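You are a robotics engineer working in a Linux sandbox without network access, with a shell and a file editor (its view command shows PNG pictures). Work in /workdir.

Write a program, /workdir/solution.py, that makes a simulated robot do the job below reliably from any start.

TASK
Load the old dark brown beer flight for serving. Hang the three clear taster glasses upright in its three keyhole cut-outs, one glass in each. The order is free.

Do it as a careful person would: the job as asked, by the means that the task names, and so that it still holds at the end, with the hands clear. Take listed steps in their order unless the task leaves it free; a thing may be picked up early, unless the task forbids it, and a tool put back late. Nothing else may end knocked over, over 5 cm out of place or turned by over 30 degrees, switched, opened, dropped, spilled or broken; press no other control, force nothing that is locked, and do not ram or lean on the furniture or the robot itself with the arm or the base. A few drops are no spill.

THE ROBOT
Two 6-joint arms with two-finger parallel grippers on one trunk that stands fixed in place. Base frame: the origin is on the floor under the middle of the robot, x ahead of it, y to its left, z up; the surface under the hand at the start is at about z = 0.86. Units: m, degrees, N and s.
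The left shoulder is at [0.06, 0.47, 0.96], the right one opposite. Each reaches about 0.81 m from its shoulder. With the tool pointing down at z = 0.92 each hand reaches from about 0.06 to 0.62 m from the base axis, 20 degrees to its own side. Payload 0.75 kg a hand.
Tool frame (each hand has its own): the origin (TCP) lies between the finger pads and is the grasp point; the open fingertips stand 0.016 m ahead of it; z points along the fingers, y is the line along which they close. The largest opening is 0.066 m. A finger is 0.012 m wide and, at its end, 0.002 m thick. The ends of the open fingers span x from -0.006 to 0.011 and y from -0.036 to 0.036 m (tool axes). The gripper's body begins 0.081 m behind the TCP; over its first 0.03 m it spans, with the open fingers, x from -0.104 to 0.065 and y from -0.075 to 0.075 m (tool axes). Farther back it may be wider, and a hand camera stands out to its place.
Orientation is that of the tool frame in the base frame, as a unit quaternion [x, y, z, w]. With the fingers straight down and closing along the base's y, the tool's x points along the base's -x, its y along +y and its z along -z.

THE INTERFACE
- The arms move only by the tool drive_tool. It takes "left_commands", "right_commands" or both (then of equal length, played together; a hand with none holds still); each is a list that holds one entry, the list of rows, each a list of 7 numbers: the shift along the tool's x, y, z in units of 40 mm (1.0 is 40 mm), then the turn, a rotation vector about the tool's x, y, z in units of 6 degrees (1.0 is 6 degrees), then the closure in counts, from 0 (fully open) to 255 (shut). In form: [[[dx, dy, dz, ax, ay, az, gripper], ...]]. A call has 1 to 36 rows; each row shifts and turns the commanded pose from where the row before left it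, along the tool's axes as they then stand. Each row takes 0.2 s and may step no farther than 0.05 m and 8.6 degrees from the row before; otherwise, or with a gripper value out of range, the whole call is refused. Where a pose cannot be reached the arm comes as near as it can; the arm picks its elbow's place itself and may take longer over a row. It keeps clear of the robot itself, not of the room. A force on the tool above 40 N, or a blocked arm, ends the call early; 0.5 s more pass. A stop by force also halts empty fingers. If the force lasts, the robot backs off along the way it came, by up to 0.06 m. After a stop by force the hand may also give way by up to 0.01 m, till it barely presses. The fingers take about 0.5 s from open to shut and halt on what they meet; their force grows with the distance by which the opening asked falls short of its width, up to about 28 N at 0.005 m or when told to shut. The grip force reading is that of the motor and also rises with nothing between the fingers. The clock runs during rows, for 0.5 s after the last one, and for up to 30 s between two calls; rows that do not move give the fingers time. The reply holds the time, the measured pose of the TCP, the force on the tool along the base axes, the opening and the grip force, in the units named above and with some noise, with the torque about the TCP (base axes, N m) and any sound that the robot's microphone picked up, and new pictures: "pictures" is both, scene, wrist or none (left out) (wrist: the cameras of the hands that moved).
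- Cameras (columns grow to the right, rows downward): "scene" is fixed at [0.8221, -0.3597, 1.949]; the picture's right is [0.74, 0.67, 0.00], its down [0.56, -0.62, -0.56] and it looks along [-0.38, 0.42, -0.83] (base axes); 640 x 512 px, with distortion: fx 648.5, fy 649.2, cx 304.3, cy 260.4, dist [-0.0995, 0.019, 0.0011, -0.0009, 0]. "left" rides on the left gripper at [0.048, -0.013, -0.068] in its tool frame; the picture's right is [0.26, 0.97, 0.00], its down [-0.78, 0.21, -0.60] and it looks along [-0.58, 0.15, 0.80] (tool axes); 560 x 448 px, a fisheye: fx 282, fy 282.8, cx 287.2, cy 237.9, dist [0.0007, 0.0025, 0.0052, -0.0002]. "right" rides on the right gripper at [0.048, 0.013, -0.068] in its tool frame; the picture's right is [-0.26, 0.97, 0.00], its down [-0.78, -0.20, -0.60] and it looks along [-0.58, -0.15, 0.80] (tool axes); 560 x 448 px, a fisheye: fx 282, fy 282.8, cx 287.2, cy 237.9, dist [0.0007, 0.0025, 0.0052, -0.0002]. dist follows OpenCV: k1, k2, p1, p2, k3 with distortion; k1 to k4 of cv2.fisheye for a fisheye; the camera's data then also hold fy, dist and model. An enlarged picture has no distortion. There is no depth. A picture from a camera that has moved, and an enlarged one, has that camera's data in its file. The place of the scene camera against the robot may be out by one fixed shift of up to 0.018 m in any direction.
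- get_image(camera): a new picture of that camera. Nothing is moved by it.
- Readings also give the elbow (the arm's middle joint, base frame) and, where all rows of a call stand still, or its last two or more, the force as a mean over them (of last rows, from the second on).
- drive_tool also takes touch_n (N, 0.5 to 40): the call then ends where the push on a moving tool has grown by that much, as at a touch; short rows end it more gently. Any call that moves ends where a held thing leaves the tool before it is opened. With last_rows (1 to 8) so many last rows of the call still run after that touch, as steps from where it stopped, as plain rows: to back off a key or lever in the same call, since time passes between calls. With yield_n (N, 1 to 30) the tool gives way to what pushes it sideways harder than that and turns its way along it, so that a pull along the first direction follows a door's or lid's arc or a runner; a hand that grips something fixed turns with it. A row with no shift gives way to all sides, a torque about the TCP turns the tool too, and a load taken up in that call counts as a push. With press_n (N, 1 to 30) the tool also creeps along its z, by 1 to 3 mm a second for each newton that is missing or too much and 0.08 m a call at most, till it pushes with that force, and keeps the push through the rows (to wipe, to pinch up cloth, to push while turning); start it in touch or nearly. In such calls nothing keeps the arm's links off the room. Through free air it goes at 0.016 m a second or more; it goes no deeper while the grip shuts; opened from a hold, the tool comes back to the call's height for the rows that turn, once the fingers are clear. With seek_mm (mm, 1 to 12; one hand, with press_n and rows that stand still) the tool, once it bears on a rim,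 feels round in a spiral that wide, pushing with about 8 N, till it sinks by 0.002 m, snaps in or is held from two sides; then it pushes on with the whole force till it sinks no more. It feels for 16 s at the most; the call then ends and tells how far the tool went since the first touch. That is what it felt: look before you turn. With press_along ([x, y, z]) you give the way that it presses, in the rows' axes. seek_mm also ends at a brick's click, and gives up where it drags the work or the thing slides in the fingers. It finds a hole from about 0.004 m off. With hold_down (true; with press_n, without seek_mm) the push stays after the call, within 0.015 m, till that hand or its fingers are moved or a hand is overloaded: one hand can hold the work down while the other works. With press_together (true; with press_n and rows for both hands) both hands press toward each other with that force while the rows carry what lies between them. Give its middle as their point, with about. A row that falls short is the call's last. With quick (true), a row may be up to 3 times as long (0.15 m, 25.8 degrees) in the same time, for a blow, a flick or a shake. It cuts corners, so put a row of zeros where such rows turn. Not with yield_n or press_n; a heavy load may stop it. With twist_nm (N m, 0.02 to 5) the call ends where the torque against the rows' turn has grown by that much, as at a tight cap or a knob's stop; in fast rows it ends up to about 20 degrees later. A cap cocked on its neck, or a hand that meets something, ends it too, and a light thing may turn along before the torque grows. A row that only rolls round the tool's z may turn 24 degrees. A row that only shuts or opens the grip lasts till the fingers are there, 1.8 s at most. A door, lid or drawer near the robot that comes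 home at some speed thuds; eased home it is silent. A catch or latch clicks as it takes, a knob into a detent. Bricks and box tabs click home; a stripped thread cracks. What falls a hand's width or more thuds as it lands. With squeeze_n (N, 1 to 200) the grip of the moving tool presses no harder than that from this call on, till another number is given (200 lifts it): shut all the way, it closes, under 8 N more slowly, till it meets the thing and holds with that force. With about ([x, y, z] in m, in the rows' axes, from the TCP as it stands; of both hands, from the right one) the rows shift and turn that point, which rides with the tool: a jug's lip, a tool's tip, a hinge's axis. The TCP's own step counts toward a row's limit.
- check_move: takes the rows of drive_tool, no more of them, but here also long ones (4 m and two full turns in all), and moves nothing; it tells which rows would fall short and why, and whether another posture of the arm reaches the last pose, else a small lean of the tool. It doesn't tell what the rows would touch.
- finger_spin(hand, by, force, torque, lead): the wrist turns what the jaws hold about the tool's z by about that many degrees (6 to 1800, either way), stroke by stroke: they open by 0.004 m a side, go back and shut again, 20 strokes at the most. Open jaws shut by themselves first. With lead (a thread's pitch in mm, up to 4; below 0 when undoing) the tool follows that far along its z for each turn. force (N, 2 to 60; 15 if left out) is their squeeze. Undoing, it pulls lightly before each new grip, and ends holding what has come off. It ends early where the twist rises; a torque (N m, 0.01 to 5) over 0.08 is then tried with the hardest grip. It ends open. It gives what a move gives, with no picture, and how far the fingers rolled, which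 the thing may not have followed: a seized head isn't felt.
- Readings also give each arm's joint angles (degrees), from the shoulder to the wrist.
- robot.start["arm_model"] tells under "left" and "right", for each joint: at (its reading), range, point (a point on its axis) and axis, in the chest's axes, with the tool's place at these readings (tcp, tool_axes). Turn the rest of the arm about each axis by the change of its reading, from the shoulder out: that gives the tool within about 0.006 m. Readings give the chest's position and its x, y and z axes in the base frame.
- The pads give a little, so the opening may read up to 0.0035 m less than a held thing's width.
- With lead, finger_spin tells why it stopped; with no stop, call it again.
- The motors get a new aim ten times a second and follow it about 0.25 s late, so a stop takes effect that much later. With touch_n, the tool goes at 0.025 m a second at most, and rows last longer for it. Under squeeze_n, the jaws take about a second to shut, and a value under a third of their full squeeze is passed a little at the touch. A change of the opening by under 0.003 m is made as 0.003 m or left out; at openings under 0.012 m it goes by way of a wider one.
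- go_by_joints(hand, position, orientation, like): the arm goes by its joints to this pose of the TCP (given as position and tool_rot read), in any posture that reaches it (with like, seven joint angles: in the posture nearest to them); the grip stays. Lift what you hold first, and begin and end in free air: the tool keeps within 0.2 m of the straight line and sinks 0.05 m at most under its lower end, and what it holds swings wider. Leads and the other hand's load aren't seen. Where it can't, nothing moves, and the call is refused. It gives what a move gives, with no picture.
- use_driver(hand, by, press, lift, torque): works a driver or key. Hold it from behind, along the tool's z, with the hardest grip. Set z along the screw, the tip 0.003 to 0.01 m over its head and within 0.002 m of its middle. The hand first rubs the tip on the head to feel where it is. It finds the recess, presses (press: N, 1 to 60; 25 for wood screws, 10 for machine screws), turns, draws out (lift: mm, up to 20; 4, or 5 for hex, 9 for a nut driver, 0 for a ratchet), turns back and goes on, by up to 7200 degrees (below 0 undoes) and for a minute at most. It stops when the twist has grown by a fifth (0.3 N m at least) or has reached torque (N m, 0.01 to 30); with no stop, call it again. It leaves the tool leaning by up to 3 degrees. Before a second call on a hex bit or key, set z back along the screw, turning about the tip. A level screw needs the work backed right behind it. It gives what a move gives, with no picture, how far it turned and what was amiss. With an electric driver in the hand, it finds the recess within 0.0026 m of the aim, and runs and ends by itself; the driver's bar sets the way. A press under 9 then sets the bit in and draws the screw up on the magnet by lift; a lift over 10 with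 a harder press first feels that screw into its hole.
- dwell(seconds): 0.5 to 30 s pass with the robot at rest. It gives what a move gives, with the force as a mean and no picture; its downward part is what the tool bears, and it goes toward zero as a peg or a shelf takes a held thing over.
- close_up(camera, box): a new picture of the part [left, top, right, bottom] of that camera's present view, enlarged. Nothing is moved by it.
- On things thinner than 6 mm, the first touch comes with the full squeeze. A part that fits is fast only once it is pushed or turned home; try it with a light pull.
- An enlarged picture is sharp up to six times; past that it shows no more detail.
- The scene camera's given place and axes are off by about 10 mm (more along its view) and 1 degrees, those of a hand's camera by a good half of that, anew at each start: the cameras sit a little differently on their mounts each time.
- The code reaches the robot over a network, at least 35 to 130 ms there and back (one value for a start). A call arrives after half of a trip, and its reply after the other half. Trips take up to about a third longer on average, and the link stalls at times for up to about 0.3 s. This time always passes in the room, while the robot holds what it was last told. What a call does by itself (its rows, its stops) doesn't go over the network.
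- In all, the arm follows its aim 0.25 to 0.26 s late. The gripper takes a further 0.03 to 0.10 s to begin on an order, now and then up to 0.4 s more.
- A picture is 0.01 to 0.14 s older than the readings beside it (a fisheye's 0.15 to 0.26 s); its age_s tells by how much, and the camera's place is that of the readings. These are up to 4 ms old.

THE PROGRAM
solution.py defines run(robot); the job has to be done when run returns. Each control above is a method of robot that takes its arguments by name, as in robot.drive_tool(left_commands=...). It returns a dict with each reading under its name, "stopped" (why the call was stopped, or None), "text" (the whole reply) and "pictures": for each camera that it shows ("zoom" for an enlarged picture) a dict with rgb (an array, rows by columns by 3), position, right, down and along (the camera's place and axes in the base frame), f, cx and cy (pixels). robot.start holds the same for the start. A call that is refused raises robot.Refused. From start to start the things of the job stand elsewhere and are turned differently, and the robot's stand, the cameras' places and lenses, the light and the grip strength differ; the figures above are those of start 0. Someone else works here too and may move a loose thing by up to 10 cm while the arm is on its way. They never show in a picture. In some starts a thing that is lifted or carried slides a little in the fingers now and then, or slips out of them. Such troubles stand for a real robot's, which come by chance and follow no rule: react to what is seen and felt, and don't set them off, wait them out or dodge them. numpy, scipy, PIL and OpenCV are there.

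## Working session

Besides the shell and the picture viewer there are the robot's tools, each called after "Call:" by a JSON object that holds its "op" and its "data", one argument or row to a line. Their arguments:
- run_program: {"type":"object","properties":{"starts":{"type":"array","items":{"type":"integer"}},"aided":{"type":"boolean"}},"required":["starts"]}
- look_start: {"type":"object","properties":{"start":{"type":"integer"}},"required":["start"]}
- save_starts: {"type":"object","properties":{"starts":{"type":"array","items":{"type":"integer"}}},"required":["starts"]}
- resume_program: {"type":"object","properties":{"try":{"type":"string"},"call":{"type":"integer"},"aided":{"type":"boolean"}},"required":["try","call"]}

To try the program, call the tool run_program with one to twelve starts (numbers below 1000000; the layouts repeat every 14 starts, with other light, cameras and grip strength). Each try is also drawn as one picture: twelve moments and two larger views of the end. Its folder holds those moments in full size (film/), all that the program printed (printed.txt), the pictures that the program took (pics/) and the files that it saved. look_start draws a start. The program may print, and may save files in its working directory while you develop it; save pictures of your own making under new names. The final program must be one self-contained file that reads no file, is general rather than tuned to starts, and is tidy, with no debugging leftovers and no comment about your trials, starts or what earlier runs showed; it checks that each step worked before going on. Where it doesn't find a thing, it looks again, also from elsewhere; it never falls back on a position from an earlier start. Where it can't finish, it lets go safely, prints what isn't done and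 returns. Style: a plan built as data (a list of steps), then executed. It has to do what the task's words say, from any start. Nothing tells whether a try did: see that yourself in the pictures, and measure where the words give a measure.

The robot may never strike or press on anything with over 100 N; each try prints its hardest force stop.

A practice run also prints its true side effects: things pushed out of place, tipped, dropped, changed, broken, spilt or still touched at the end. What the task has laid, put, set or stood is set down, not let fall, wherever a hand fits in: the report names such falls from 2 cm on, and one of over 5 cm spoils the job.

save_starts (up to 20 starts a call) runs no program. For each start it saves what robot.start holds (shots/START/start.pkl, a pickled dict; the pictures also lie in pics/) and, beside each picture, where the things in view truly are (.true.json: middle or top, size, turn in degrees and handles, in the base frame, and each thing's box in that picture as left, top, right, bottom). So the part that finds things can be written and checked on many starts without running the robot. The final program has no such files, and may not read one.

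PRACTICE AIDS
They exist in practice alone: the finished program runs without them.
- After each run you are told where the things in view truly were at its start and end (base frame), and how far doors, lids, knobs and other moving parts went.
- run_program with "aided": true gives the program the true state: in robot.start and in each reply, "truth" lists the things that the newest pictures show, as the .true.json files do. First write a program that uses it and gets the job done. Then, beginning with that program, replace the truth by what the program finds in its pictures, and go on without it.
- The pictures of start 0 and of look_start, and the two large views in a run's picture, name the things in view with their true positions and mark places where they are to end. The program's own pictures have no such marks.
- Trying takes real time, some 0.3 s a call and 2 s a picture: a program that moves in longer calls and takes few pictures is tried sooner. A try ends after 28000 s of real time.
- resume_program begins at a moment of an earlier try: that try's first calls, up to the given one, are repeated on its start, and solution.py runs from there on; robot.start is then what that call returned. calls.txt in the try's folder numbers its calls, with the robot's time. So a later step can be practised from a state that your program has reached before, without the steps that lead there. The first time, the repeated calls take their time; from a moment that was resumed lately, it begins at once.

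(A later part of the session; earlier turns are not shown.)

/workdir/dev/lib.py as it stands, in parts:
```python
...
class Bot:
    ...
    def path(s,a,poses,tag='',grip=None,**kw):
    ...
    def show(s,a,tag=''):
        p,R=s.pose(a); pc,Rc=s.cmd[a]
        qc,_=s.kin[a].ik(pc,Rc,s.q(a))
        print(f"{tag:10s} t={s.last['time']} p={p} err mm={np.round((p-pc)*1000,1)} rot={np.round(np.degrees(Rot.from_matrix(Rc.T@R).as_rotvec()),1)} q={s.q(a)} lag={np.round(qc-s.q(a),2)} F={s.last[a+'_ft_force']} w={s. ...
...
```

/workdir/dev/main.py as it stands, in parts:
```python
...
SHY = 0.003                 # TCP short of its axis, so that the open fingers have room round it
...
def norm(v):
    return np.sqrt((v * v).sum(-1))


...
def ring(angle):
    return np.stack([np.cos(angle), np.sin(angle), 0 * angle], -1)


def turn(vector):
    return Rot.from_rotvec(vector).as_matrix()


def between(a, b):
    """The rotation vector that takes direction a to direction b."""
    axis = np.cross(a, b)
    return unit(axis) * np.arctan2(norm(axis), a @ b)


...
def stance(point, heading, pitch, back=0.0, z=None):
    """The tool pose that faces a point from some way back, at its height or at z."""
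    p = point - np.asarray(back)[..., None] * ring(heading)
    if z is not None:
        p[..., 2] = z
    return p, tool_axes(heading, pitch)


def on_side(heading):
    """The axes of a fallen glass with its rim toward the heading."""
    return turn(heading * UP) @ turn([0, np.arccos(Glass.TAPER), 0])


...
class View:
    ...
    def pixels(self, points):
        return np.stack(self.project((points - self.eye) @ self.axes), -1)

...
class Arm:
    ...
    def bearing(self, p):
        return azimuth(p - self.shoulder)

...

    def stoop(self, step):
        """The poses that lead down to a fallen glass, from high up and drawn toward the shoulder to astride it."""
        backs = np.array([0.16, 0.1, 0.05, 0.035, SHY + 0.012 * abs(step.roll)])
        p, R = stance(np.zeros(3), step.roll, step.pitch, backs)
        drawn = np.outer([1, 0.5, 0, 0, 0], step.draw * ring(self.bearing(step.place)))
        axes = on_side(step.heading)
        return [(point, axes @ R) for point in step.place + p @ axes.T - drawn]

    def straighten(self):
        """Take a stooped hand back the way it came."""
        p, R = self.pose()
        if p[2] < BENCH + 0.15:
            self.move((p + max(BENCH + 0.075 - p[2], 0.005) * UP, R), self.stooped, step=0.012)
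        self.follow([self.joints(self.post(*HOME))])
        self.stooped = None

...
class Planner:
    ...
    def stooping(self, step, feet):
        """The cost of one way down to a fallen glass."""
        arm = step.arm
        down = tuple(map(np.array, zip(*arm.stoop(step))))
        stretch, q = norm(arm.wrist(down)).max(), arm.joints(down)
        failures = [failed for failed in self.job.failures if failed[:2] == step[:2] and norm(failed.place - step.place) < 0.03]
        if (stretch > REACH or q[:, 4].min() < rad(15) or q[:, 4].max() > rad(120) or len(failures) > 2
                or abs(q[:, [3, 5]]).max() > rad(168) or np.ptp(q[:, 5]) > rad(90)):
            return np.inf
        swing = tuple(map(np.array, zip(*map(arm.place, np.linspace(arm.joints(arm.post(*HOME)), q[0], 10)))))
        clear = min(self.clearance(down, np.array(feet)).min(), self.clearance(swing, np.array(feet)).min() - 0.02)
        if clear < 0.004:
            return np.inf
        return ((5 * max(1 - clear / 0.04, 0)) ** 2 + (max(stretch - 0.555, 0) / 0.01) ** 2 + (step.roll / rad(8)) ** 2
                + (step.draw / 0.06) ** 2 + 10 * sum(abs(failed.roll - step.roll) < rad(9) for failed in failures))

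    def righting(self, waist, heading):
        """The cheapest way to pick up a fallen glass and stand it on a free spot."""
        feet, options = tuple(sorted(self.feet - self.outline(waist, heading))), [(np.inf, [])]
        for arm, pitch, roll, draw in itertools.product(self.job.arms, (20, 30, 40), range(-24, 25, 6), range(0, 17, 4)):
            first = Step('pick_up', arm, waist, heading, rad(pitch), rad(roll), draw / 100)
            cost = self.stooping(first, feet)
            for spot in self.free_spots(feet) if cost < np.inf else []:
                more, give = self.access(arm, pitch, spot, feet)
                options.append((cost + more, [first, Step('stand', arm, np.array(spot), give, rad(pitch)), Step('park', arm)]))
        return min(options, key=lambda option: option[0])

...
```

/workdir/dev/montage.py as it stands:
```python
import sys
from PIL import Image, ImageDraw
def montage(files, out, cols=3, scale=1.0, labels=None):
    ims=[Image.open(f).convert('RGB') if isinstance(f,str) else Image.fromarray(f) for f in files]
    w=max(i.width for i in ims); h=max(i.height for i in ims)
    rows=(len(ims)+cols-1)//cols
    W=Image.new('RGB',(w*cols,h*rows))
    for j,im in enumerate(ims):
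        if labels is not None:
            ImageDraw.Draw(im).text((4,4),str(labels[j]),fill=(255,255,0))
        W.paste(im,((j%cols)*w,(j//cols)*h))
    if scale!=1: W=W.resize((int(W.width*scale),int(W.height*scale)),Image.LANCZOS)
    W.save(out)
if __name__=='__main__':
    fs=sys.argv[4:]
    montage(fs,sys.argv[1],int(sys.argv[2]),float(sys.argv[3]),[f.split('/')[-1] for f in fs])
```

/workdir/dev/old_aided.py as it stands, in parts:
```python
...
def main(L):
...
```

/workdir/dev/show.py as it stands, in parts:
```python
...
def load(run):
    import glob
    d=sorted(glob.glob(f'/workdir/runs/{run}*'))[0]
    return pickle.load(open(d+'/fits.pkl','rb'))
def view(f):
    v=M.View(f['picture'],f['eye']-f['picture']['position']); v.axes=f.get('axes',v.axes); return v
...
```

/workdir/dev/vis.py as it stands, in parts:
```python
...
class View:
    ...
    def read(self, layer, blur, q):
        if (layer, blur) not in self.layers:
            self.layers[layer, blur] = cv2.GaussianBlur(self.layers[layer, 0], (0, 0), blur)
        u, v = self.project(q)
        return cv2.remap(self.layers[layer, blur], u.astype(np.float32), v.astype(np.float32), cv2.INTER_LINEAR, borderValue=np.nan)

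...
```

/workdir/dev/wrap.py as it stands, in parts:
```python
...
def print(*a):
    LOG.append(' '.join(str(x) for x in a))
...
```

```bash
cd /workdir; sed -n 760,1080p dev/main.py
```

```text
            raise Setback('the old flight was not found')
        self.standing = [np.r_[p[:2], BENCH] for _, p, R in found if lean(R) < rad(45)]
        self.fallen = [(np.r_[(p + WAIST * R[:, 2])[:2], BENCH + 0.028], azimuth(R[:, 2]))
                       for _, p, R in found if lean(R) >= rad(45)]

    def calibrate(self):
        """Place each hand's camera by its fingertips, and the scene camera by the hands' view of the flight."""
        for arm in self.arms:
            arm.leap(arm.post(*HOME))
            arm.park()
        rough, shifts = self.find_flight(self.scene()), []
        if rough:
            self.note_flight(rough)
        for arm in self.arms:
            for post in ((0.41, 58, 88), (0.47, 55, 88), (0.45, 70, 80)):
                arm.travel(arm.post(*post, heading=rad(10) * arm.inward))
                p, R = arm.pose()
                tips = arm.view().fit(FINGERS, p, R, 0.005 * np.eye(6)[:3], 1.5)
                if tips.score > 0.65:
                    arm.mount = arm.mount + (p - tips.p) @ R
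                    break
            else:
                raise Setback(f'the {arm.side} camera does not show its fingertips')
            if rough:
                with contextlib.suppress(Setback):
                    seen, _ = self.see_flight(arm, arm.view(), self.flight, 0.02, 0.25)
                    shifts.append(np.r_[seen[:2], BOARD] - rough.p)
            arm.park()
        self.scene_shift = np.mean(shifts, 0) if shifts else np.zeros(3)

    def see_glass(self, arm, foot, R, slide, limit):
        """Where the hand sees a glass. One that stands is upright, which tells how the hand is tilted."""
        view = arm.view()
        stands = foot[2] < BENCH + 0.025 and lean(R) < rad(45)
        R = LEVEL if stands else R
        others = [other for other in self.standing if norm((other - foot)[:2]) > 0.05]
        fit = view.fit(NEAR_GLASS, foot, R, view.doubt(foot, 0.004, 2.5, slide, 400 * slide), taken=others)
        tilt = between(fit.R[:, 2], R[:, 2])
        if fit.score < 0.32 or norm((fit.p - foot)[:2]) > limit or norm(tilt) > rad(15 if stands else 25):
            raise Setback('the glass is not where it was')
        return arm.correct(view, fit, turn(0.5 * stands * tilt))

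    def see_load(self, arm):
        """Measure how the glass lies in the fingers. Returns the picture."""
        view, (p, R), (foot, axis) = arm.view(), arm.pose(), arm.glass()
        doubt = np.r_[[np.r_[np.cross(e, foot - p), e] * rad(s) for e, s in zip(R.T, (2.5, 6, 2.5))], 0.004 * np.eye(6)[:3]]
        fit = view.fit(NEAR_GLASS, foot, turn(between(UP, axis)), doubt)
        seen = np.array([fit.p - p, fit.R[:, 2]]) @ R
        gripped = arm.closure and self.state[arm.side + '_width'] > 0.04
        if fit.score > 0.25 and norm(np.cross(*seen)) < 0.025:
            same = norm(seen[0] - arm.load[0]) < 0.003 and norm(seen[1] - arm.load[1]) < 0.05
            arm.load = (seen + arm.load) / 2 if same else seen
        elif not gripped:
            arm.load = None
            raise Setback('the glass is no longer in the fingers')
        return view

    def check_load(self, arm, pitch):
        """Make sure that the glass is still held well. Returns the picture."""
        view = self.see_load(arm)
        foot, axis = arm.load
        if abs(GRIP + 0.002 + foot @ axis) > 0.012 or norm(between(tool_axes(0.0, pitch) @ axis, UP)) > rad(13):
            raise Setback('the glass has slid in the fingers')
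        return view

    def see_flight(self, arm, view, flight, slide, need):
        """Where the hand sees the flight. It is level and its angle is known, which tells how the hand is turned."""
        p, R = flight
        fit = view.fit(FLIGHT, p, R, view.doubt(p, slide / 2, 180 * slide, slide, 50 * slide))
        if fit.score > need:
            fit = arm.correct(view, fit, R @ fit.R.T)
        if fit.score <= need or norm(fit.p - p) > 0.03 + 3 * slide:
            raise Setback('the flight is not where it was')
        return fit.p, R

    # Steps

    def perform(self, steps):
        for step in steps:
            try:
                getattr(self, step.action)(step)
            except Setback:
                if step.heading is not None:
                    self.failures.append(step._replace(place=self.seat(step.place)) if np.isscalar(step.place) else step)
                raise

    def confirm(self, step):
        before = [self.flight[0]] + self.standing
        self.survey()
        after = [self.flight[0]] + self.standing
        if len(before) != len(after) or any(min(norm(p - np.array(before))) > 0.025 for p in after):
            raise Setback('something has been moved')

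    def park(self, step):
        step.arm.park()

    def grip(self, arm, fit, aim):
        """Bring the fingers round a glass, to the pose that aim gives for where it is seen, and close them."""
        for tries in range(4):
            if norm((aim(fit)[0] - arm.pose()[0]) * (1, 1, 0.6)) < 0.002:
                break
            arm.move(aim(fit), step=0.005, within=0.001 if tries else None)
            fit = self.see_glass(arm, fit.p, fit.R, 0.0, 0.015)
        p, R = arm.pose()
        arm.load = np.array([fit.p - p, fit.R[:, 2]]) @ R
        if not 0.045 < arm.jaws(255) < 0.0655:
            raise Setback('the fingers did not close on the glass')
        self.see_load(arm)

    def take(self, step, fit, stages):
        """Close in on an upright glass, with a look at each stage, and grip it."""
        arm = step.arm
        for back, height, slope in stages:
            arm.move(arm.facing(fit.p + height * fit.R[:, 2], step.heading, slope, back), step=0.012,
                     within=0.001 if back < 0.04 else 0.004)
            fit = self.see_glass(arm, fit.p, fit.R, 0.002, 0.025)
        self.grip(arm, fit, lambda fit: stance(fit.p + GRIP * fit.R[:, 2], step.heading, step.pitch, SHY))

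    def pick_up(self, step):
        """Grip a fallen glass from above, lift it, and turn the hand back into its usual posture."""
        def way(fit):
            return arm.stoop(step._replace(place=fit.p + WAIST * fit.R[:, 2], heading=azimuth(fit.R[:, 2])))

        arm, R = step.arm, on_side(step.heading)
        arm.travel(arm.post(*HOME))
        arm.stooped = arm.stoop(step)[0]
        arm.follow([arm.joints(arm.stooped)])
        fit = self.see_glass(arm, step.place - WAIST * R[:, 2], R, 0.012, 0.05)
        for stage in (1, 2, 3):
            arm.move(way(fit)[stage], step=0.012, within=0.002)
            fit = self.see_glass(arm, fit.p, fit.R, 0.003, 0.025)
        self.grip(arm, fit, lambda fit: way(fit)[-1])
        arm.straighten()
        self.see_load(arm)

    def fetch(self, step):
        arm, foot, heading, pitch = step[1:5]
        gate = self.gate(foot, heading)
        arm.travel(arm.facing(foot, heading, rad(58), gate, BENCH + 0.2))
        fit = self.see_glass(arm, foot, LEVEL, 0.012, 0.045)
        stages = [(gate, 0.16, rad(48)), (gate, 0.13, pitch + rad(5)), (gate, 0.1, pitch), (gate - 0.01, GRIP, pitch)]
        self.take(step, fit, stages + [(back, GRIP, pitch) for back in (0.11, 0.065, 0.03) if back < gate - 0.025])
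        self.standing = [other for other in self.standing if norm(other - foot) > 0.04]
        p, arm.bench = arm.pose()[0], arm.glass()[0][2]
        for back, z in ((0, p[2] + 0.012), (gate - 0.075, p[2] + 0.025), (gate, CARRY)):
            arm.move(arm.facing(p, heading, pitch, back, z), step=0.015 if z == CARRY else 0.008)
            self.check_load(arm, pitch)

    def holding(self, step, foot):
        """The tool pose that has the held glass upright with its foot at this point."""
        arm = step.arm
        for flatter in rad(np.arange(0, 7, 0.5)):
            R = tool_axes(step.heading, step.pitch)
            R = turn(between(R @ arm.load[1], UP)) @ R @ turn([0, -flatter, 0])
            pose = foot - R @ arm.load[0], R
            if norm(arm.wrist(pose)) < REACH:
                break
        return pose

    def over(self, step, flight, back, z):
        """The tool pose that has the foot of the glass this far before its keyhole and over the board."""
        return self.holding(step, self.seat(step.place, flight, z) - back * flight[1][:, 0])

    def off_seat(self, step, flight):
        return step.arm.glass()[0] - self.seat(step.place, flight)

    def hang(self, step):
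        arm, flight = step.arm, self.flight
        arm.carry_to(self.over(step, flight, 0.14, CARRY - GRIP - BOARD))
        self.check_load(arm, step.pitch)
        fit = self.find_flight(self.scene())
        if fit and norm((fit.p - flight[0])[:2]) > 0.02:
            self.note_flight(fit)
            raise Setback('the flight has been moved')
        for back, z, slide in ((0.12, 0.02, 0.01), (0.085, 0.016, 0.003)):
            arm.move(self.over(step, flight, back, z), step=0.012, within=0.004)
            flight = self.see_flight(arm, self.check_load(arm, step.pitch), flight, slide, 0.15)
        arm.move(self.over(step, flight, 0.02, 0.013), step=0.01)
        for _ in range(3):
            arm.move(self.over(step, flight, 0, 0.008), step=0.006, within=0.001)
            flight = self.see_flight(arm, self.check_load(arm, step.pitch), flight, 0.0012, 0.05)
            if norm(self.off_seat(step, flight)[:2]) < 0.002:
                break
        self.lower(step, flight)

    def lower(self, step, flight):
        """Lower the glass in its keyhole until it, or the fingertips, all but touch; then let go."""
        arm = step.arm
        self.unsure.add(step.place)
        self.filled.discard(step.place)
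        arm.move(self.over(step, flight, 0, -0.03), step=0.006, within=0.0015, free=0)
        for _ in range(3):
            self.see_load(arm)
            z, foot = max(SEAT + 0.002, 0.019 + arm.load[0] @ arm.load[1]), self.off_seat(step, flight)[2] + SEAT
            if not z + 0.003 < foot < -0.02:
                break
            arm.move(self.over(step, flight, 0, z), step=0.004, free=0)
        miss = self.off_seat(step, flight)
        if miss[2] > 0.016 or norm(miss[:2]) > 0.012:
            raise Setback('the glass did not go down into its keyhole')
        self.filled.add(step.place)
        self.let_go(arm)

    def check(self, step):
        """Look at a hung glass from above. If it leans, take it again and seat it anew."""
        arm, hole, heading, pitch = step[1:5]
        for last in (False, False, True):
            arm.travel(arm.facing(self.seat(hole), heading, rad(52), 0.17, CARRY))
            view = arm.view()
            flight = self.see_flight(arm, view, self.flight, 0.012, 0.3)
            seat = self.seat(hole, flight)
            fit = view.fit(NEAR_GLASS, seat, flight[1], IN_KEYHOLE)
            if fit.score < 0.38:
                self.filled.discard(hole)
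                self.unsure.discard(hole)
                raise Setback('the glass is not seen in its keyhole')
            if lean(fit.R) < UPRIGHT or last:
                break
            self.take(step, fit, [(0.1, GRIP + 0.03, pitch), (0.06, GRIP + 0.008, pitch), (0.03, GRIP + 0.002, pitch)])
            foot, axis = arm.glass()
            self.lower(step, (flight[0] + foot - SEAT * axis - self.seat(hole, flight, 0), flight[1]))

    def stand(self, step):
        """Lower the held glass onto the bench until the hand no longer sinks; then let go."""
        arm = step.arm
        spot = np.r_[step.place[:2], arm.bench]
        if arm.glass()[0][2] > BENCH + 0.05:
            arm.carry_to(self.holding(step, spot + (CARRY - GRIP - BENCH) * UP))
            for height in (0.06, 0.025):
                self.see_load(arm)
                arm.move(self.holding(step, spot + height * UP), step=0.012)
        self.see_load(arm)
        z = np.inf
        for height in np.arange(0.014, -0.03, -0.007):
            arm.move(self.holding(step, spot + height * UP), step=0.004, free=0)
            before, z = z, arm.pose()[0][2]
            if before - z < 0.003:
                break
        arm.move(self.holding(step, spot + (height + 0.007) * UP), step=0.004, free=0)
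        self.let_go(arm)
        self.standing.append(step.place)

    def let_go(self, arm):
        """Open, centre the fingers on a narrow part of the glass, draw them out, and rise."""
        arm.jaws(0)
        self.see_load(arm)
        (p, R), (foot, axis) = arm.pose(), arm.glass()
        height, back = (p - foot) @ axis, -ring(azimuth(R[:, 2]))
        middle = foot + (GRIP if height > GRIP + 0.004 else height) * axis
        middle += (p - middle) @ back * back
        if norm(middle - p) > 0.001:
            arm.move((middle, R), step=0.004, within=0.001, free=1)
        arm.move((middle + 0.006 * back, R), step=0.003, within=0.0015, free=1)
        arm.move((middle + 0.015 * back + 0.001 * UP, R), (middle + 0.045 * back + 0.004 * UP, R), step=0.005, free=0)
        self.see_glass(arm, foot, turn(between(UP, axis)), 0.004, 0.025)
        arm.load = None
        self.rise(arm)

    def rise(self, arm):
        p, R = arm.pose()
        heading = azimuth(R[:, 2])
        out = p - (self.gate(p, heading) - 0.075) * ring(heading)
        top = np.r_[(out - 0.03 * ring(heading))[:2], CARRY]
        if p[2] < BOARD:
            arm.move((out, R), (top, R), step=0.015)
        elif p[2] < CARRY - 0.02:
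            arm.move((np.r_[(p - 0.06 * ring(heading))[:2], CARRY], R), step=0.015)

    def put_down(self, arm):
        """Stand the held glass on the bench: right below if it is still low, or else on a free spot."""
        (p, R), (foot, _) = arm.pose(), arm.glass()
        if foot[2] < BENCH + 0.03:
            return self.stand(Step('stand', arm, np.r_[foot[:2], BENCH], azimuth(R[:, 2]), rad(30)))
        arm.move((p + max(BOARD + 0.03 - foot[2], 0) * UP, R), step=0.01)
        arm.flex()
        p, R = arm.pose()
        arm.move((p - max(self.depth(arm.glass()[0]) + 0.09, 0) * self.flight[1][:, 0], R), step=0.015)
        planner = Planner(self)
        feet = tuple(sorted(planner.feet))
        _, heading, spot = min((*planner.access(arm, 30, spot, feet), spot) for spot in planner.free_spots(feet))
        self.stand(Step('stand', arm, np.array(spot), heading, rad(30)))

    def clear_hands(self):
        """After a setback: stand a held glass on the bench, and take both arms out of the way."""
        for arm in self.arms:
            if arm.load is not None:
                self.see_load(arm)
            elif arm.closure:
                arm.jaws(0)
            if arm.stooped:
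                arm.straighten()
            if arm.closure:
                self.put_down(arm)
            elif arm.load is not None:
                self.let_go(arm)
            elif self.flight:
                self.rise(arm)
            arm.park()


def run(robot):
    job, stuck = Job(robot), 0
    for attempt in range(ROUNDS + 3):
        try:
            if job.scene_shift is None:
                job.calibrate()
            job.clear_hands()
            if attempt >= ROUNDS or stuck == 3:
                break
            job.survey()
            steps = Planner(job).plan()
            stuck = 0 if steps else stuck + 1
            if not steps:
                raise Setback('no glass was found that an arm can bring to a free keyhole')
            job.perform(steps)
            if len(job.filled) == 3:
                print('Done: a glass hangs in each of the three keyholes.')
                return
        except Setback as setback:
            print(f'Looking again, because {setback}.')
    print(f'Not done: {3 - len(job.filled)} of the three keyholes got no glass.')
```

```bash
cd /workdir; cat runs/022_start26/log.txt | cut -c1-260; cat dev/show.py
```

```text
  #5 t=293.3 calibrate/find_flight Flight s=0.70 d=[2.  2.  9.5] tilt=[ 0.2 -0.1]
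  #8 t=305.1 run/calibrate ingers s=0.91 d=[ 0.5  3.1 -4.9] tilt=[ 1.8 -0.3]
  #9 t=305.1 calibrate/see_flight Flight s=0.58 d=[ 20.1 -11.2  17. ] tilt=[-3.3 -0.2] E=[ -1.8 -11.2  17. ] true=[0.583, 0.05] -90.0
  #14 t=325.7 run/calibrate ingers s=0.93 d=[-2.3  2.9 -5.9] tilt=[1.7 0. ]
  #15 t=325.7 calibrate/see_flight Flight s=0.43 d=[22.5  8.9 -9.3] tilt=[-0.4  1.2] E=[ 0.5  9.  -9.3] true=[0.583, 0.05] -90.0
  #18 t=336.3 survey/find_flight Flight s=0.70 d=[-3.3  4.8  0.4] tilt=[ 0.2 -0.2]
  #18 t=336.3 survey/find_glasses Glass s=0.56 d=[ 6.5  3.3 24.9] tilt=[0.8 0.4] E=[-13.8  -1.3 -22.6] true=[0.551, -0.04, 0.96] 1
  #18 t=336.3 survey/find_glasses Glass s=0.56 d=[ 7.   3.1 23.4] tilt=[ 0.6 -0.4] E=[-18.5   2.7 -29.1] true=[0.551, 0.05, 0.965] 1
  #18 t=336.3 survey/find_glasses Glass s=0.59 d=[ -1.2  -4.9 -10.7] tilt=[55.  14.4] E=[-10.8   5.3 -10.4] true=[0.4, 0.275, 0.887] 83
  #18 t=336.3 survey/find_glasses Glass s=0.40 d=[-3.9  5.  -9.8] tilt=[ -0.9 -56.8] E=[-39.8 -31.1 -82.2] true=[0.551, -0.04, 0.96] 1
  #19 t=336.3 survey/find_glasses Glass s=0.77 d=[ 7.1 -2.3  0.7] tilt=[54.9 14.6] E=[-3.8  3.2  1.1] true=[0.4, 0.275, 0.887] 83
  #20 t=336.3 survey/find_glasses Glass s=0.51 d=[11.   1.5 45.6] tilt=[ 0.7 -0.6] E=[-7.3  4.1 -6.9] true=[0.551, 0.05, 0.965] 1
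  #21 t=336.3 survey/find_glasses Glass s=0.67 d=[14.3  1.7 52.5] tilt=[-0.3  2.1] E=[-0.5  1.8  4.9] true=[0.551, -0.04, 0.96] 1
  #23 t=336.3 survey/hangs Glass s=0.36 d=[-12.7  -7.6   2.6] tilt=[14.6  5.6] E=[-1.6 90.3 -3.4] true=[0.551, 0.05, 0.965] 1
  #24 t=336.3 survey/hangs Glass s=0.72 d=[-29.6  -1.5  -6.3] tilt=[12.7  1. ] E=[-20.3   2.2 -11.7] true=[0.551, 0.05, 0.965] 1
  #25 t=336.3 survey/hangs Glass s=0.71 d=[-13.  -3.   0.] tilt=[6.7 2.1] E=[-9.1  1.7  0.6] true=[0.551, -0.04, 0.96] 1
PLAN 0.3s [549.  53. 969.] shift [18.5  2.8 -9.5] mounts [array([-0.2, -3.2, -4.9]), array([-1.9, -3.3, -5.8])]
     pick_up left [403. 280. 888.] 15 20 6 0.16
     stand left [399. -67. 860.] -43 20
STEP pick_up left #25
  #28 t=354.4 pick_up/see_glass rGlass s=0.35 d=[-12.1  62.5 -31.2] tilt=[56.8  6.7] E=[-14.2  58.4 -34.7] true=[0.4, 0.275, 0.887] 83
#28 Looking again, because the glass is not where it was.
  #31 t=364.4 survey/find_flight Flight s=0.71 d=[-3.   4.9  1. ] tilt=[ 0.2 -0.2]
  #31 t=364.4 survey/find_glasses Glass s=0.62 d=[ -1.9  -4.5 -11.4] tilt=[55.  14.7] E=[-11.6   6.  -11.2] true=[0.4, 0.275, 0.887] 83
  #32 t=364.4 survey/find_glasses Glass s=0.77 d=[ 7.  -2.2 -0.8] tilt=[54.9 14.7] E=[-4.6  3.8 -0.4] true=[0.4, 0.275, 0.887] 83
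PLAN 0.3s [549.  53. 969.] shift [18.5  2.8 -9.5] mounts [array([-0.2, -3.2, -4.9]), array([-1.9, -3.3, -5.8])]
     pick_up left [403. 281. 888.] 15 20 18 0.16
     stand left [399. -67. 860.] -43 20
STEP pick_up left #32
  #35 t=379.2 pick_up/see_glass rGlass s=0.46 d=[48.   6.3 17.5] tilt=[ 54.8 -12.1] E=[ 43.3 -14.5  22.1] true=[0.4, 0.275, 0.887] 83
#35 Looking again, because the glass is not where it was.
  #38 t=389.2 survey/find_flight Flight s=0.71 d=[-3.2  4.9  0.5] tilt=[ 0.2 -0.2]
  #38 t=389.2 survey/find_glasses Glass s=0.60 d=[-0.8 -5.7 -9. ] tilt=[54.9 14.9] E=[-10.5   5.   -8.7] true=[0.4, 0.275, 0.887] 83
  #39 t=389.2 survey/find_glasses Glass s=0.77 d=[ 5.9 -1.1 -1. ] tilt=[54.9 14.7] E=[-4.6  3.7 -0.5] true=[0.4, 0.275, 0.887] 83
PLAN 0.3s [549.  53. 969.] shift [18.5  2.8 -9.5] mounts [array([-0.2, -3.2, -4.9]), array([-1.9, -3.3, -5.8])]
     pick_up left [403. 281. 888.] 15 20 6 0.16
     stand left [399. -67. 860.] -43 20
STEP pick_up left #39
  #42 t=404.3 pick_up/see_glass rGlass s=0.50 d=[40.9  6.7 40.7] tilt=[ 52.4 -10.1] E=[ 33.9 -12.4  53.8] true=[0.4, 0.275, 0.887] 83
#42 Looking again, because the glass is not where it was.
  #45 t=414.1 survey/find_flight Flight s=0.70 d=[-2.8  4.8  1.2] tilt=[ 0.1 -0.1]
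  #45 t=414.1 survey/find_glasses Glass s=0.59 d=[ -1.5  -5.2 -10.8] tilt=[54.9 15. ] E=[-11.3   5.5 -10.5] true=[0.4, 0.275, 0.887] 83
  #46 t=414.1 survey/find_glasses Glass s=0.78 d=[ 7.1 -1.8 -0.1] tilt=[54.9 14.6] E=[-4.1  3.5  0.5] true=[0.4, 0.275, 0.887] 83
PLAN 0.0s [549.  53. 969.] shift [18.5  2.8 -9.5] mounts [array([-0.2, -3.2, -4.9]), array([-1.9, -3.3, -5.8])]
#46 Looking again, because no glass was found that an arm can bring to a free keyhole.
  #47 t=414.1 survey/find_flight Flight s=0.71 d=[-3.   4.7  1. ] tilt=[ 0.2 -0.2]
  #47 t=414.1 survey/find_glasses Glass s=0.59 d=[ -2.   -4.8 -11.7] tilt=[54.9 14.7] E=[-11.6   5.6 -11.4] true=[0.4, 0.275, 0.887] 83
  #48 t=414.1 survey/find_glasses Glass s=0.78 d=[ 6.9 -2.  -1.1] tilt=[54.9 14.7] E=[-4.7  3.7 -0.6] true=[0.4, 0.275, 0.887] 83
PLAN 0.0s [549.  53. 969.] shift [18.5  2.8 -9.5] mounts [array([-0.2, -3.2, -4.9]), array([-1.9, -3.3, -5.8])]
#48 Looking again, because no glass was found that an arm can bring to a free keyhole.
  #49 t=414.1 survey/find_flight Flight s=0.71 d=[-3.1  4.8  1. ] tilt=[ 0.3 -0.2]
  #49 t=414.1 survey/find_glasses Glass s=0.58 d=[ -2.4  -4.5 -12.5] tilt=[55.  14.6] E=[-12.1   5.9 -12.3] true=[0.4, 0.275, 0.887] 83
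  #50 t=414.1 survey/find_glasses Glass s=0.78 d=[ 8.1 -2.3  0.2] tilt=[55.  14.5] E=[-4.   3.5  0.7] true=[0.4, 0.275, 0.887] 83
PLAN 0.0s [549.  53. 969.] shift [18.5  2.8 -9.5] mounts [array([-0.2, -3.2, -4.9]), array([-1.9, -3.3, -5.8])]
#50 Looking again, because no glass was found that an arm can bring to a free keyhole.
#50 Not done: 1 of the three keyholes got no glass.
"""show.py run n [n...]: overlays of the fits made at these call numbers"""
import sys,pickle; sys.path.insert(0,'/workdir/dev')
import numpy as np, cv2, os
import main as M
from montage import montage
def load(run):
    import glob
    d=sorted(glob.glob(f'/workdir/runs/{run}*'))[0]
    return pickle.load(open(d+'/fits.pkl','rb'))
def view(f):
    v=M.View(f['picture'],f['eye']-f['picture']['position']); v.axes=f.get('axes',v.axes); return v
def overlay(v,shape,p,R,im=None,gap=2,mode='rgb'):
    if im is None:
        if mode=='rgb': im=v.picture['rgb'].copy()
        else:
            g=cv2.GaussianBlur(v.layers['green'],(0,0),0.8)
            im=np.repeat(np.clip(128+(g-np.median(g))*1500,0,255).astype(np.uint8)[...,None],3,-1)
    eye=((v.eye-p)@R)[None,None].astype(np.float32)
    for layer,c,b,d in shape.probes(eye,gap/v.picture['f']):
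        L=cv2.GaussianBlur(v.layers[layer],(0,0),0.6*gap)
        ub,ud=(v.pixels(x[0]@R.T+p).astype(np.float32) for x in (b,d))
        s=np.nan_to_num(np.tanh((cv2.remap(L,ub[None,:,0],ub[None,:,1],cv2.INTER_LINEAR,borderValue=np.nan)-cv2.remap(L,ud[None,:,0],ud[None,:,1],cv2.INTER_LINEAR,borderValue=np.nan))/c))[0]
        for uv,x in zip((ub+ud)/2,s):
            if np.abs(uv).max()<3000: cv2.circle(im,tuple(np.round(uv*16).astype(int)),24,(0,255,0) if x>0.4 else (255,0,0) if x<-0.2 else (0,80,255),-1,cv2.LINE_AA,4)
    return im
if __name__=='__main__':
    F=load(sys.argv[1]); mode='green' if 'g' in sys.argv else 'rgb'; ns=[int(a) for a in sys.argv[2:] if a.isdigit()]; ims=[]; lab=[]
    for n in ns:
        im=None; l=str(n)
        for f in F:
            if f['n']==n:
                im=overlay(view(f),getattr(M,f['shape'])(),*f['fit'][1:],im=im,mode=mode); l+=f" {f['who']} {f['fit'][0]:.2f}"
        if im is not None: ims.append(im); lab.append(l)
    if os.path.exists('/tmp/m.png'): os.remove('/tmp/m.png')
    montage(ims,'/tmp/m.png',min(3,len(ims)),1.0,lab)
```

```bash
cd /workdir; python dev/show.py 022 28 35 42; python - <<'E'
import sys,pickle; sys.path.insert(0,'dev')
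import numpy as np, main as M, show
np.set_printoptions(precision=3,suppress=True)
for f in show.load('022'):
    if f['n'] in (28,35,42):
        v=show.view(f); print(f['n'],v.eye,v.axes[:,2],f['p'],v.pixels(f['p']),v.pixels(f['p']+0.105*f['R'][:,2]),np.linalg.norm(f['p']-v.eye),f['state']['left_joint angles'])
E
```

```text
28 [0.229 0.308 1.126] [ 0.295  0.343 -0.892] [0.346 0.265 0.881] [142.989 209.703] [137.08  305.315] 0.2746360886263535 [31.5, -16.8, 0.0, 111.1, 3.6, 96.4, 47.0]
35 [0.242 0.26  1.113] [ 0.239  0.516 -0.823] [0.345 0.265 0.881] [137.406 217.624] [133.317 318.528] 0.25404572745758514 [40.2, -6.3, 0.0, 103.3, -0.8, 102.2, 58.7]
42 [0.227 0.306 1.127] [ 0.3    0.334 -0.893] [0.345 0.265 0.881] [146.96  211.556] [141.303 306.208] 0.2762431603857927 [31.9, -17.2, 0.0, 111.2, 3.8, 96.3, 47.1]
```

View /tmp/m.png

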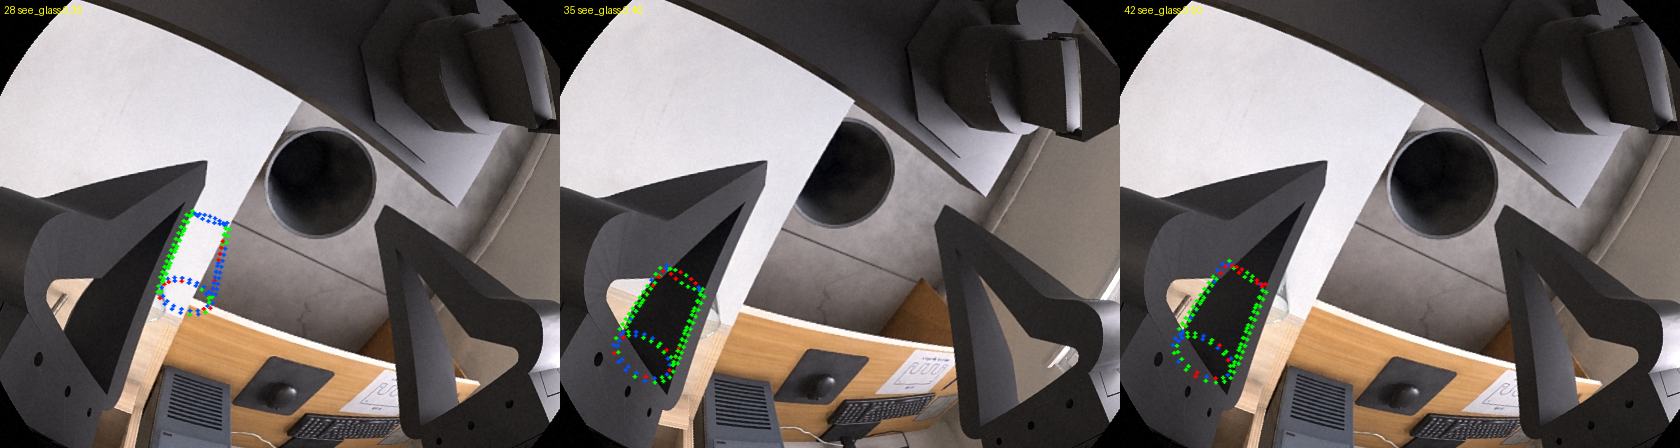

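```bash
cd /workdir; cp dev/main.py dev/main_v8.py; python - <<'E'
s=open('dev/main.py').read()
old=s[s.index('    def stoop(self, step):'):s.index('    def straighten(self):')]
new='''    def stoop(self, step):
        """The poses that lead down to a fallen glass, all facing it: from high up and drawn back to astride it."""
        backs = np.array([0.16, 0.1, 0.05, 0.035, SHY + 0.012 * abs(step.roll)])
        p, R = stance(np.zeros(3), step.roll, step.pitch, backs)
        drawn = np.outer([1, 0.4, 0, 0, 0], step.draw * ring(self.bearing(step.place)))
        axes = on_side(step.heading)
        return [(step.place + off - by, turn(between(off, off - by)) @ axes @ R) for off, by in zip(p @ axes.T, drawn)]

'''
s=s.replace(old,new).replace("range(-24, 25, 6), range(0, 17, 4))","range(-24, 25, 6), range(0, 13, 3))").replace("(step.draw / 0.06) ** 2","(step.draw / 0.045) ** 2")
open('dev/main.py','w').write(s)
E
cat dev/tcover.py; time python dev/tcover.py | tail -30
```

```text
import sys,pickle,time; sys.path.insert(0,'dev')
from main import *
from obst import FL
import json
np.set_printoptions(precision=3,suppress=True)
class R: pass
rng=np.random.default_rng(0); tot=[]
for i in range(14):
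    r=R(); r.start=pickle.load(open(f'shots/{i}/start.pkl','rb')); job=Job(r)
    T=json.load(open(f'shots/{i}/pics/000_scene.true.json'))['things']
    job.flight=(np.r_[FL[i][0]-0.031,FL[i][1],BOARD],LEVEL); G=[np.r_[t['centre'][:2],BENCH] for t in T if 'glass' in t['name']]
    out=[]
    for k in range(3):
        line=''
        for a in np.arange(0,360,30):
            foot=G[k]+0.09*ring(rad(a)); waist=foot-0.06*ring(rad(a))+0.028*UP
            rel=foot-job.flight[0]
            if rel[1]>0.28 or rel[0]<-0.33 or (rel[0]>-0.09 and abs(rel[1])<0.19) or any(norm(foot-g)<0.08 for g in G[:k]+G[k+1:]): line+='.'; continue
            job.fallen=[(waist,rad(a+180))]; job.standing=G[:k]+G[k+1:]; job.filled=set()
            c,steps=Planner(job).righting(*job.fallen[0])
            ch=steps[0].arm.side[0] if steps else None
            if not steps:
                job.standing=[]; job.filled={0,2}; c,steps=Planner(job).righting(*job.fallen[0]); ch=steps[0].arm.side[0].upper() if steps else 'X'
            line+=ch; tot.append(c)
        out.append(f'{G[k][:2]} {line}')
    print(i,*out,flush=True)
tot=np.array(tot); print(len(tot),np.isfinite(tot).mean(),np.percentile(tot[np.isfinite(tot)],[50,80,95]))
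0 [0.443 0.336] l.....llllll [0.394 0.067] llllllllllll [ 0.457 -0.13 ] r.rrrrrrrrrr
1 [0.35  0.194] llllllllllll [ 0.414 -0.008] ..lrrrRl...l [ 0.406 -0.144] RR...RRRRRRR
2 [0.418 0.3  ] l.....llll.l [0.284 0.005] rrrrr...rrrr [ 0.403 -0.218] rrrrrrrrrrrr
3 [0.447 0.275] .llllllllll. [ 0.346 -0.038] rrrrr...rrrl [ 0.424 -0.195] rrrrrrrrrrrr
4 [0.482 0.034] .llrrrllllll [ 0.424 -0.151] rrrrrrrrrrrr [ 0.673 -0.205] XX...XXXXXXX
5 [0.508 0.336] l.....llll.l [0.415 0.034] lllrrrllllll [ 0.416 -0.205] rrrrrrrrrrrr
6 [0.353 0.251] lll.ll.lllll [ 0.405 -0.016] rrrrrrrlllrr [ 0.425 -0.202] rrrrrrrrrrrr
7 [0.44 0.32] ll...llllll. [ 0.405 -0.122] .rrrrrrrrrr. [ 0.526 -0.172] Rrr.X..rrrrR
8 [0.364 0.184] llllllll...l [0.338 0.076] ll......llll [ 0.382 -0.083] rrrrrrrrrrrr
9 [0.421 0.355] ll...lllllll [0.393 0.137] llllllllllll [ 0.484 -0.03 ] ...rrrrXllrr
10 [0.353 0.19 ] llllllllllll [ 0.42  -0.011] ...rrrXllr.. [ 0.491 -0.174] rrr.Xrrrrrrr
11 [0.536 0.385] ll...llll... [0.354 0.069] llllll.lllll [ 0.588 -0.054] r....XXXXXXr
12 [0.441 0.289] l.....llll.l [0.305 0.064] rrrrrr.lllrl [ 0.344 -0.17 ] rrrrrrrrrrrr
13 [0.325 0.212] lllll...llll [ 0.333 -0.087] rrrrr...rrrr [ 0.505 -0.168] rrrrrrrrrrrr
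410 0.9536585365853658 [ 0.968  6.59  20.23 ]
real	1m52.039s
user	1m52.153s
sys	0m0.048s
```

Call:
{"op": "resume_program", "data": {
  "try": "018_start26",
  "call": 152,
  "aided": true
}}

```text
start 26: the program ran to its end; ended at 689 s after 200 calls; force stops 0; side effects: none; picture: runs/024_start26/film.png
truly, at the start (base frame, m): taster glass middle [0.441, 0.289, 0.913], turned -132.0 degrees; old beer flight first keyhole top [0.552, 0.14, 0.906], turned -90.0 degrees; taster glass middle [0.305, 0.064, 0.913], turned -28.0 degrees; old beer flight second keyhole top [0.552, 0.05, 0.906], turned -90.0 degrees; taster glass middle [0.344, -0.17, 0.913], turned -167.0 degrees; old beer flight third keyhole top [0.551, -0.04, 0.906], turned -90.0 degrees; small-headed carriage bolt middle [0.525, -0.083, 0.917], turned -90.0 degrees; grimy carriage bolt middle [0.527, 0.184, 0.917], turned -90.0 degrees; old beer flight middle [0.583, 0.05, 0.959], turned -90.0 degrees; grimy carriage bolt middle [0.641, -0.075, 0.917], turned -90.0 degrees; grimy carriage bolt middle [0.643, 0.183, 0.917], turned -90.0 degrees
truly, at the end (base frame, m): taster glass middle [0.551, 0.14, 0.963], turned 143.0 degrees; old beer flight first keyhole top [0.552, 0.14, 0.906], turned -90.0 degrees; taster glass middle [0.551, 0.05, 0.963], turned -9.0 degrees; old beer flight second keyhole top [0.552, 0.05, 0.906], turned -90.0 degrees; taster glass middle [0.551, -0.04, 0.96], turned 178.0 degrees; old beer flight third keyhole top [0.551, -0.04, 0.906], turned -90.0 degrees
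truly, parts that move: top supply drawer slides from 0 (shut) to 360 (open) mm: 0 at the start, 0 to 0 on the way, 0 at the end; top tool drawer slides from 0 (shut) to 360 (open) mm: 0 at the start, 0 to 0 on the way, 0 at the end; first toolbox latch turns from 0 (shut) to 80 (open) degrees: -0 at the start, -0 to -0 on the way, -0 at the end; computer power button slides from 0 (shut) to 2 (open) mm: -0 at the start, -0 to -0 on the way, -0 at the end; work light button slides from 0 (shut) to 2 (open) mm: -0 at the start, -0 to -0 on the way, -0 at the end; second toolbox latch turns from 0 (shut) to 80 (open) degrees: -0 at the start, -0 to -0 on the way, -0 at the end; toolbox handle turns from 0 (shut) to 90 (open) degrees: -0 at the start, -0 to -0 on the way, -0 at the end; toolbox lid turns from 0 (shut) to 100 (open) degrees: -0 at the start, -0 to -0 on the way, -0 at the end
STEP pick_up left #25
#100 Looking again, because the glass has slid in the fingers.
#200 Done: a glass hangs in each of the three keyholes.
```

```bash
cd /workdir; grep -v "survey/" runs/024_start26/log.txt | cut -c1-200 | head -70; touch dev/KNOCK
```

```text
  #5 t=293.3 calibrate/find_flight Flight s=0.70 d=[2.  2.  9.5] tilt=[ 0.2 -0.1]
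  #8 t=305.4 run/calibrate ingers s=0.92 d=[ 0.4  3.2 -4.8] tilt=[ 1.7 -0. ]
  #9 t=305.4 calibrate/see_flight Flight s=0.59 d=[ 26.8 -10.5  15.3] tilt=[-3.1  0.5] E=[  4.9 -10.5  15.3] true=[0.583, 0.05] -90.0
  #14 t=326.1 run/calibrate ingers s=0.93 d=[-2.2  3.1 -5.8] tilt=[1.9 0.2]
  #15 t=326.1 calibrate/see_flight Flight s=0.44 d=[24.7  9.3 -9.8] tilt=[-0.1  0.4] E=[ 2.8  9.3 -9.8] true=[0.583, 0.05] -90.0
PLAN 0.4s [554.  50. 969.] shift [23.4 -0.  -9.5] mounts [array([-0.3, -3.2, -4.8]), array([-1.8, -3.4, -5.7])]
     pick_up left [408. 278. 888.] 15 20 12 0.09
     stand left [ 404. -130.  860.] -45 20
STEP pick_up left #25
  #28 t=356.2 pick_up/see_glass rGlass s=0.49 d=[11.1  2.2 -5.9] tilt=[55.8 12.6] E=[12.5  1.1 -9.7] true=[0.4, 0.275, 0.887] 83
     move left calls=1 miss=[-0.8  1.3 -0.1] w=0.0659 J=[-1.7, 69.0, 43.5] F=[-11.4, 5.5, -3.4]
  #30 t=359.5 pick_up/see_glass rGlass s=0.49 d=[-3.7 -0.8  4.5] tilt=[55.7 13.5] E=[ 8.6  1.1 -5.7] true=[0.4, 0.275, 0.887] 83
     move left calls=1 miss=[ 0.8 -0.2 -2.1] w=0.0659 J=[0.2, 87.0, 46.0] F=[-13.5, 7.7, -1.7]
  #32 t=361.9 pick_up/see_glass rGlass s=0.54 d=[-6.2 -1.1 -0.6] tilt=[55.4 13.7] E=[ 2.1  0.2 -3.5] true=[0.4, 0.275, 0.887] 83
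     move left calls=1 miss=[ 1.2  1.2 -1.1] w=0.0659 J=[0.0, 84.1, 46.5] F=[15.8, -8.9, -0.8]
  #34 t=363.9 pick_up/see_glass rGlass s=0.56 d=[-0.5 -0.2  0.6] tilt=[55.5 13.3] E=[ 1.7 -0.4 -2.8] true=[0.4, 0.275, 0.887] 83
     move left calls=1 miss=[0.3 0.1 0.2] w=0.0659 J=[-0.4, 79.8, 45.6] F=[1.5, -1.7, 5.9]
  #36 t=366.6 grip/see_glass rGlass s=0.58 d=[ 0.1 -0.1 -1.9] tilt=[55.5 12.8] E=[ 1.8 -0.9 -3.6] true=[0.4, 0.275, 0.887] 83
  #38 t=368.7 grip/see_load rGlass s=0.58 d=[-1.3  1.1  0.1] tilt=[55.2 13.4] E=[ 1.3 -1.  -3.5] true=[0.399, 0.277, 0.887] 83 w=[0.0551, 0.0659]
  #41 t=376.3 pick_up/see_load rGlass s=0.60 d=[-1.2  0.2  2.1] tilt=[44.2 -7.3] E=[0.8 2.4 3.8] true=[0.322, 0.42, 1.087] 49 w=[0.0551, 0.0659]
STEP stand left #41
  #44 t=384.4 stand/see_load rGlass s=0.52 d=[-1.9  1.5  3.2] tilt=[ 1.2 -1. ] E=[-19.4 -13.7   9.9] true=[0.424, -0.117, 1.046] 2 w=[0.0545, 0.0659]
  #46 t=387.7 stand/see_load rGlass s=0.48 d=[ 0.7 -0.9 -0.6] tilt=[-0.3  0.7] E=[-22.  -15.4   4.5] true=[0.423, -0.117, 0.967] 4 w=[0.0545, 0.0659]
  #48 t=389.9 stand/see_load rGlass s=0.54 d=[ 1.  -0.9 -1. ] tilt=[-0.5  0.4] E=[-22.3 -16.3   2.8] true=[0.429, -0.113, 0.932] 4 w=[0.0545, 0.0659]
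     move left calls=1 miss=[-0.3 -0.7  2.2] w=0.054 J=[-122.9, 24.0, 129.6] F=[1.7, -0.6, 3.6]
     move left calls=1 miss=[-2.1 -1.9  0.4] w=0.054 J=[-123.9, 24.6, 131.0] F=[1.7, -0.9, 4.8]
     move left calls=1 miss=[-0.6 -0.7  1.6] w=0.054 J=[-125.1, 24.8, 132.2] F=[-0.8, -1.5, 4.8]
     move left calls=1 miss=[-0.1 -1.1  8.2] w=0.054 J=[-126.5, 25.3, 133.6] F=[-3.5, 2.9, 7.5]
     move left calls=1 miss=[ 1.2 -0.1  1.1] w=0.054 J=[-126.2, 24.6, 133.3] F=[4.9, -12.6, -10.1]
  #55 t=399.2 let_go/see_load rGlass s=0.48 d=[-1.4 -1.5  2.3] tilt=[ 2.3 -2.9] E=[-22.8 -16.2   2.6] true=[0.429, -0.117, 0.913] 0 w=[0.0659, 0.0659]
     move left calls=6 miss=[ 0.8 -0.6  1.1] w=0.0659 J=[-123.6, 24.9, 131.1] F=[-2.9, 4.3, 4.0]
     move left calls=6 miss=[-0.1 -0.9  1.2] w=0.0659 J=[-125.3, 25.5, 133.0] F=[1.3, 0.9, 5.3]
     move left calls=1 miss=[ 0.7 -1.5  2.9] w=0.0659 J=[-130.8, 29.7, 139.8] F=[8.2, -16.6, -8.5]
  #69 t=416.4 let_go/see_glass rGlass s=0.52 d=[ 1.4 -3.8 -1.5] tilt=[ 2.3 -3.4] E=[-21.3 -20.5   1. ] true=[0.429, -0.117, 0.913] 0
PLAN 0.1s [554.  50. 969.] shift [23.4 -0.  -9.5] mounts [array([-0.3, -3.2, -4.8]), array([-1.8, -3.4, -5.7])]
     fetch left [ 434. -116.  860.] -36 30
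     hang left 0 -13 30
     check left 0 -13 30
     check left 1 -1 30
     check right 2 20 30
STEP fetch left #74
  #77 t=452.1 fetch/see_glass rGlass s=0.62 d=[ -2.  -17.7   6.3] tilt=[-2.2  1.9] E=[  0.7 -15.4   5.8] true=[0.429, -0.117, 0.913] 0
STEP take left #77
     move left calls=1 miss=[ 0.4 -0.4  1.9] w=0.0659 J=[-30.6, 51.3, 43.1] F=[10.7, -24.5, 3.1]
  #79 t=455.6 take/see_glass rGlass s=0.68 d=[-5.  -3.9  4.4] tilt=[-0.8  0.7] E=[ -6.8 -17.2   7.8] true=[0.429, -0.117, 0.913] 0
     move left calls=1 miss=[ 0.8  0.7 -1.1] w=0.0659 J=[-59.6, 34.6, 72.9] F=[7.5, -19.2, -1.5]
  #81 t=457.9 take/see_glass rGlass s=0.62 d=[-9.  -3.  -0.5] tilt=[0.7 0.1] E=[-15.5 -19.8   6.5] true=[0.429, -0.117, 0.913] 0
     move left calls=1 miss=[ 0.2 -1.2  2.6] w=0.0659 J=[-78.9, 32.3, 93.6] F=[0.2, -1.7, 5.0]
  #83 t=460.0 take/see_glass rGlass s=0.55 d=[-3.1 -1.7 -2. ] tilt=[-0.6 -0. ] E=[-18.9 -21.5   4.8] true=[0.429, -0.117, 0.913] 0
     move left calls=1 miss=[-1.5 -0.9 -0.4] w=0.0659 J=[-82.3, 32.4, 97.4] F=[-2.9, 14.5, 1.2]
  #85 t=462.0 take/see_glass rGlass s=0.55 d=[-1.2  0.6  0.3] tilt=[ 2.8 -1.5] E=[-17.6 -22.3   4.7] true=[0.429, -0.117, 0.913] 0
     move left calls=2 miss=[ 0.   0.4 -1.1] w=0.0659 J=[-67.4, 31.4, 79.6] F=[-6.0, 17.0, 2.7]
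  #88 t=465.6 take/see_glass rGlass s=0.57 d=[1.5 4.4 2.3] tilt=[ 1.3 -1.1] E=[-15.5 -18.5   9.2] true=[0.429, -0.117, 0.913] 0
     move left calls=1 miss=[-0.1  0.1 -2.3] w=0.0659 J=[-59.1, 31.9, 69.5] F=[-8.8, 20.3, 1.5]
  #90 t=468.3 grip/see_glass rGlass s=0.62 d=[ 1.6  1.6 -0.5] tilt=[0.  0.6] E=[-14.2 -16.1   9.1] true=[0.429, -0.117, 0.913] 0
     move left calls=1 miss=[-0.5 -0.5  1. ] w=0.0659 J=[-59.5, 31.8, 70.0] F=[7.5, -23.2, -5.0]
  #92 t=470.0 grip/see_glass rGlass s=0.63 d=[ 1.3  0.4 -0.4] tilt=[-1.1  0.3] E=[-14.  -15.5   8.7] true=[0.429, -0.117, 0.913] 0
  #94 t=472.0 grip/see_load rGlass s=0.60 d=[ 0.8 -1.1 -0.1] tilt=[-1.   0.3] E=[-14.8 -15.9   8.6] true=[0.429, -0.117, 0.913] 0 w=[0.0597, 0.0659]
  #96 t=473.9 check_load/see_load rGlass s=0.59 d=[ 0.2 -0.2  0.1] tilt=[-1.3  0.6] E=[-13.8 -15.8   9.2] true=[0.427, -0.118, 0.926] 1 w=[0.0597, 0.0659]
  #98 t=476.0 check_load/see_load rGlass s=0.59 d=[-0.  -0.2 -0.3] tilt=[-1.5  0.3] E=[-13.9 -15.3   9.1] true=[0.421, -0.11, 0.937] 1 w=[0.0597, 0.0659]
  #100 t=479.4 check_load/see_load rGlass s=0.49 d=[ -1.5   1.9 -17.7] tilt=[-0.6 -0.6] E=[-11.1 -14.   10.8] true=[0.354, -0.065, 1.025] 1 w=[0.0629, 0.0659]
#100 Looking again, because the glass has slid in the fingers.
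  #101 t=479.4 clear_hands/see_load rGlass s=0.51 d=[-0.2  0.   0.1] tilt=[-0.6 -0.4] E=[-11.4 -13.8  11. ] true=[0.354, -0.065, 1.025] 1 w=[0.0629, 0.0659]
STEP stand left #103
  #105 t=486.8 stand/see_load rGlass s=0.52 d=[ 2.  -0.7  0. ] tilt=[-2.1  1.1] E=[ -4.3 -10.7   8.9] true=[0.359, 0.239, 1.056] 2 w=[0.0624, 0.0659]
  #107 t=489.9 stand/see_load rGlass s=0.51 d=[0.3 0.1 0.1] tilt=[-1.6  0.7] E=[ -8.8 -14.5   6.1] true=[0.365, 0.246, 0.981] 2 w=[0.0624, 0.0659]
  #109 t=492.4 stand/see_load rGlass s=0.53 d=[ 0.4  0.4 -0.1] tilt=[-0.9  0.3] E=[-12.  -15.2   3.6] true=[0.366, 0.245, 0.944] 2 w=[0.0624, 0.0659]
     move left calls=1 miss=[-1.   0.  -0.3] w=0.0618 J=[-106.9, 14.0, 115.2] F=[-0.8, 1.6, 0.5]
     move left calls=1 miss=[-0.4 -0.9  0.7] w=0.0616 J=[-112.7, 14.3, 121.1] F=[0.4, 0.2, 3.8]
     move left calls=1 miss=[-0.6 -0.6  0.8] w=0.0616 J=[-119.9, 15.2, 128.5] F=[0.6, 1.0, 4.0]
```

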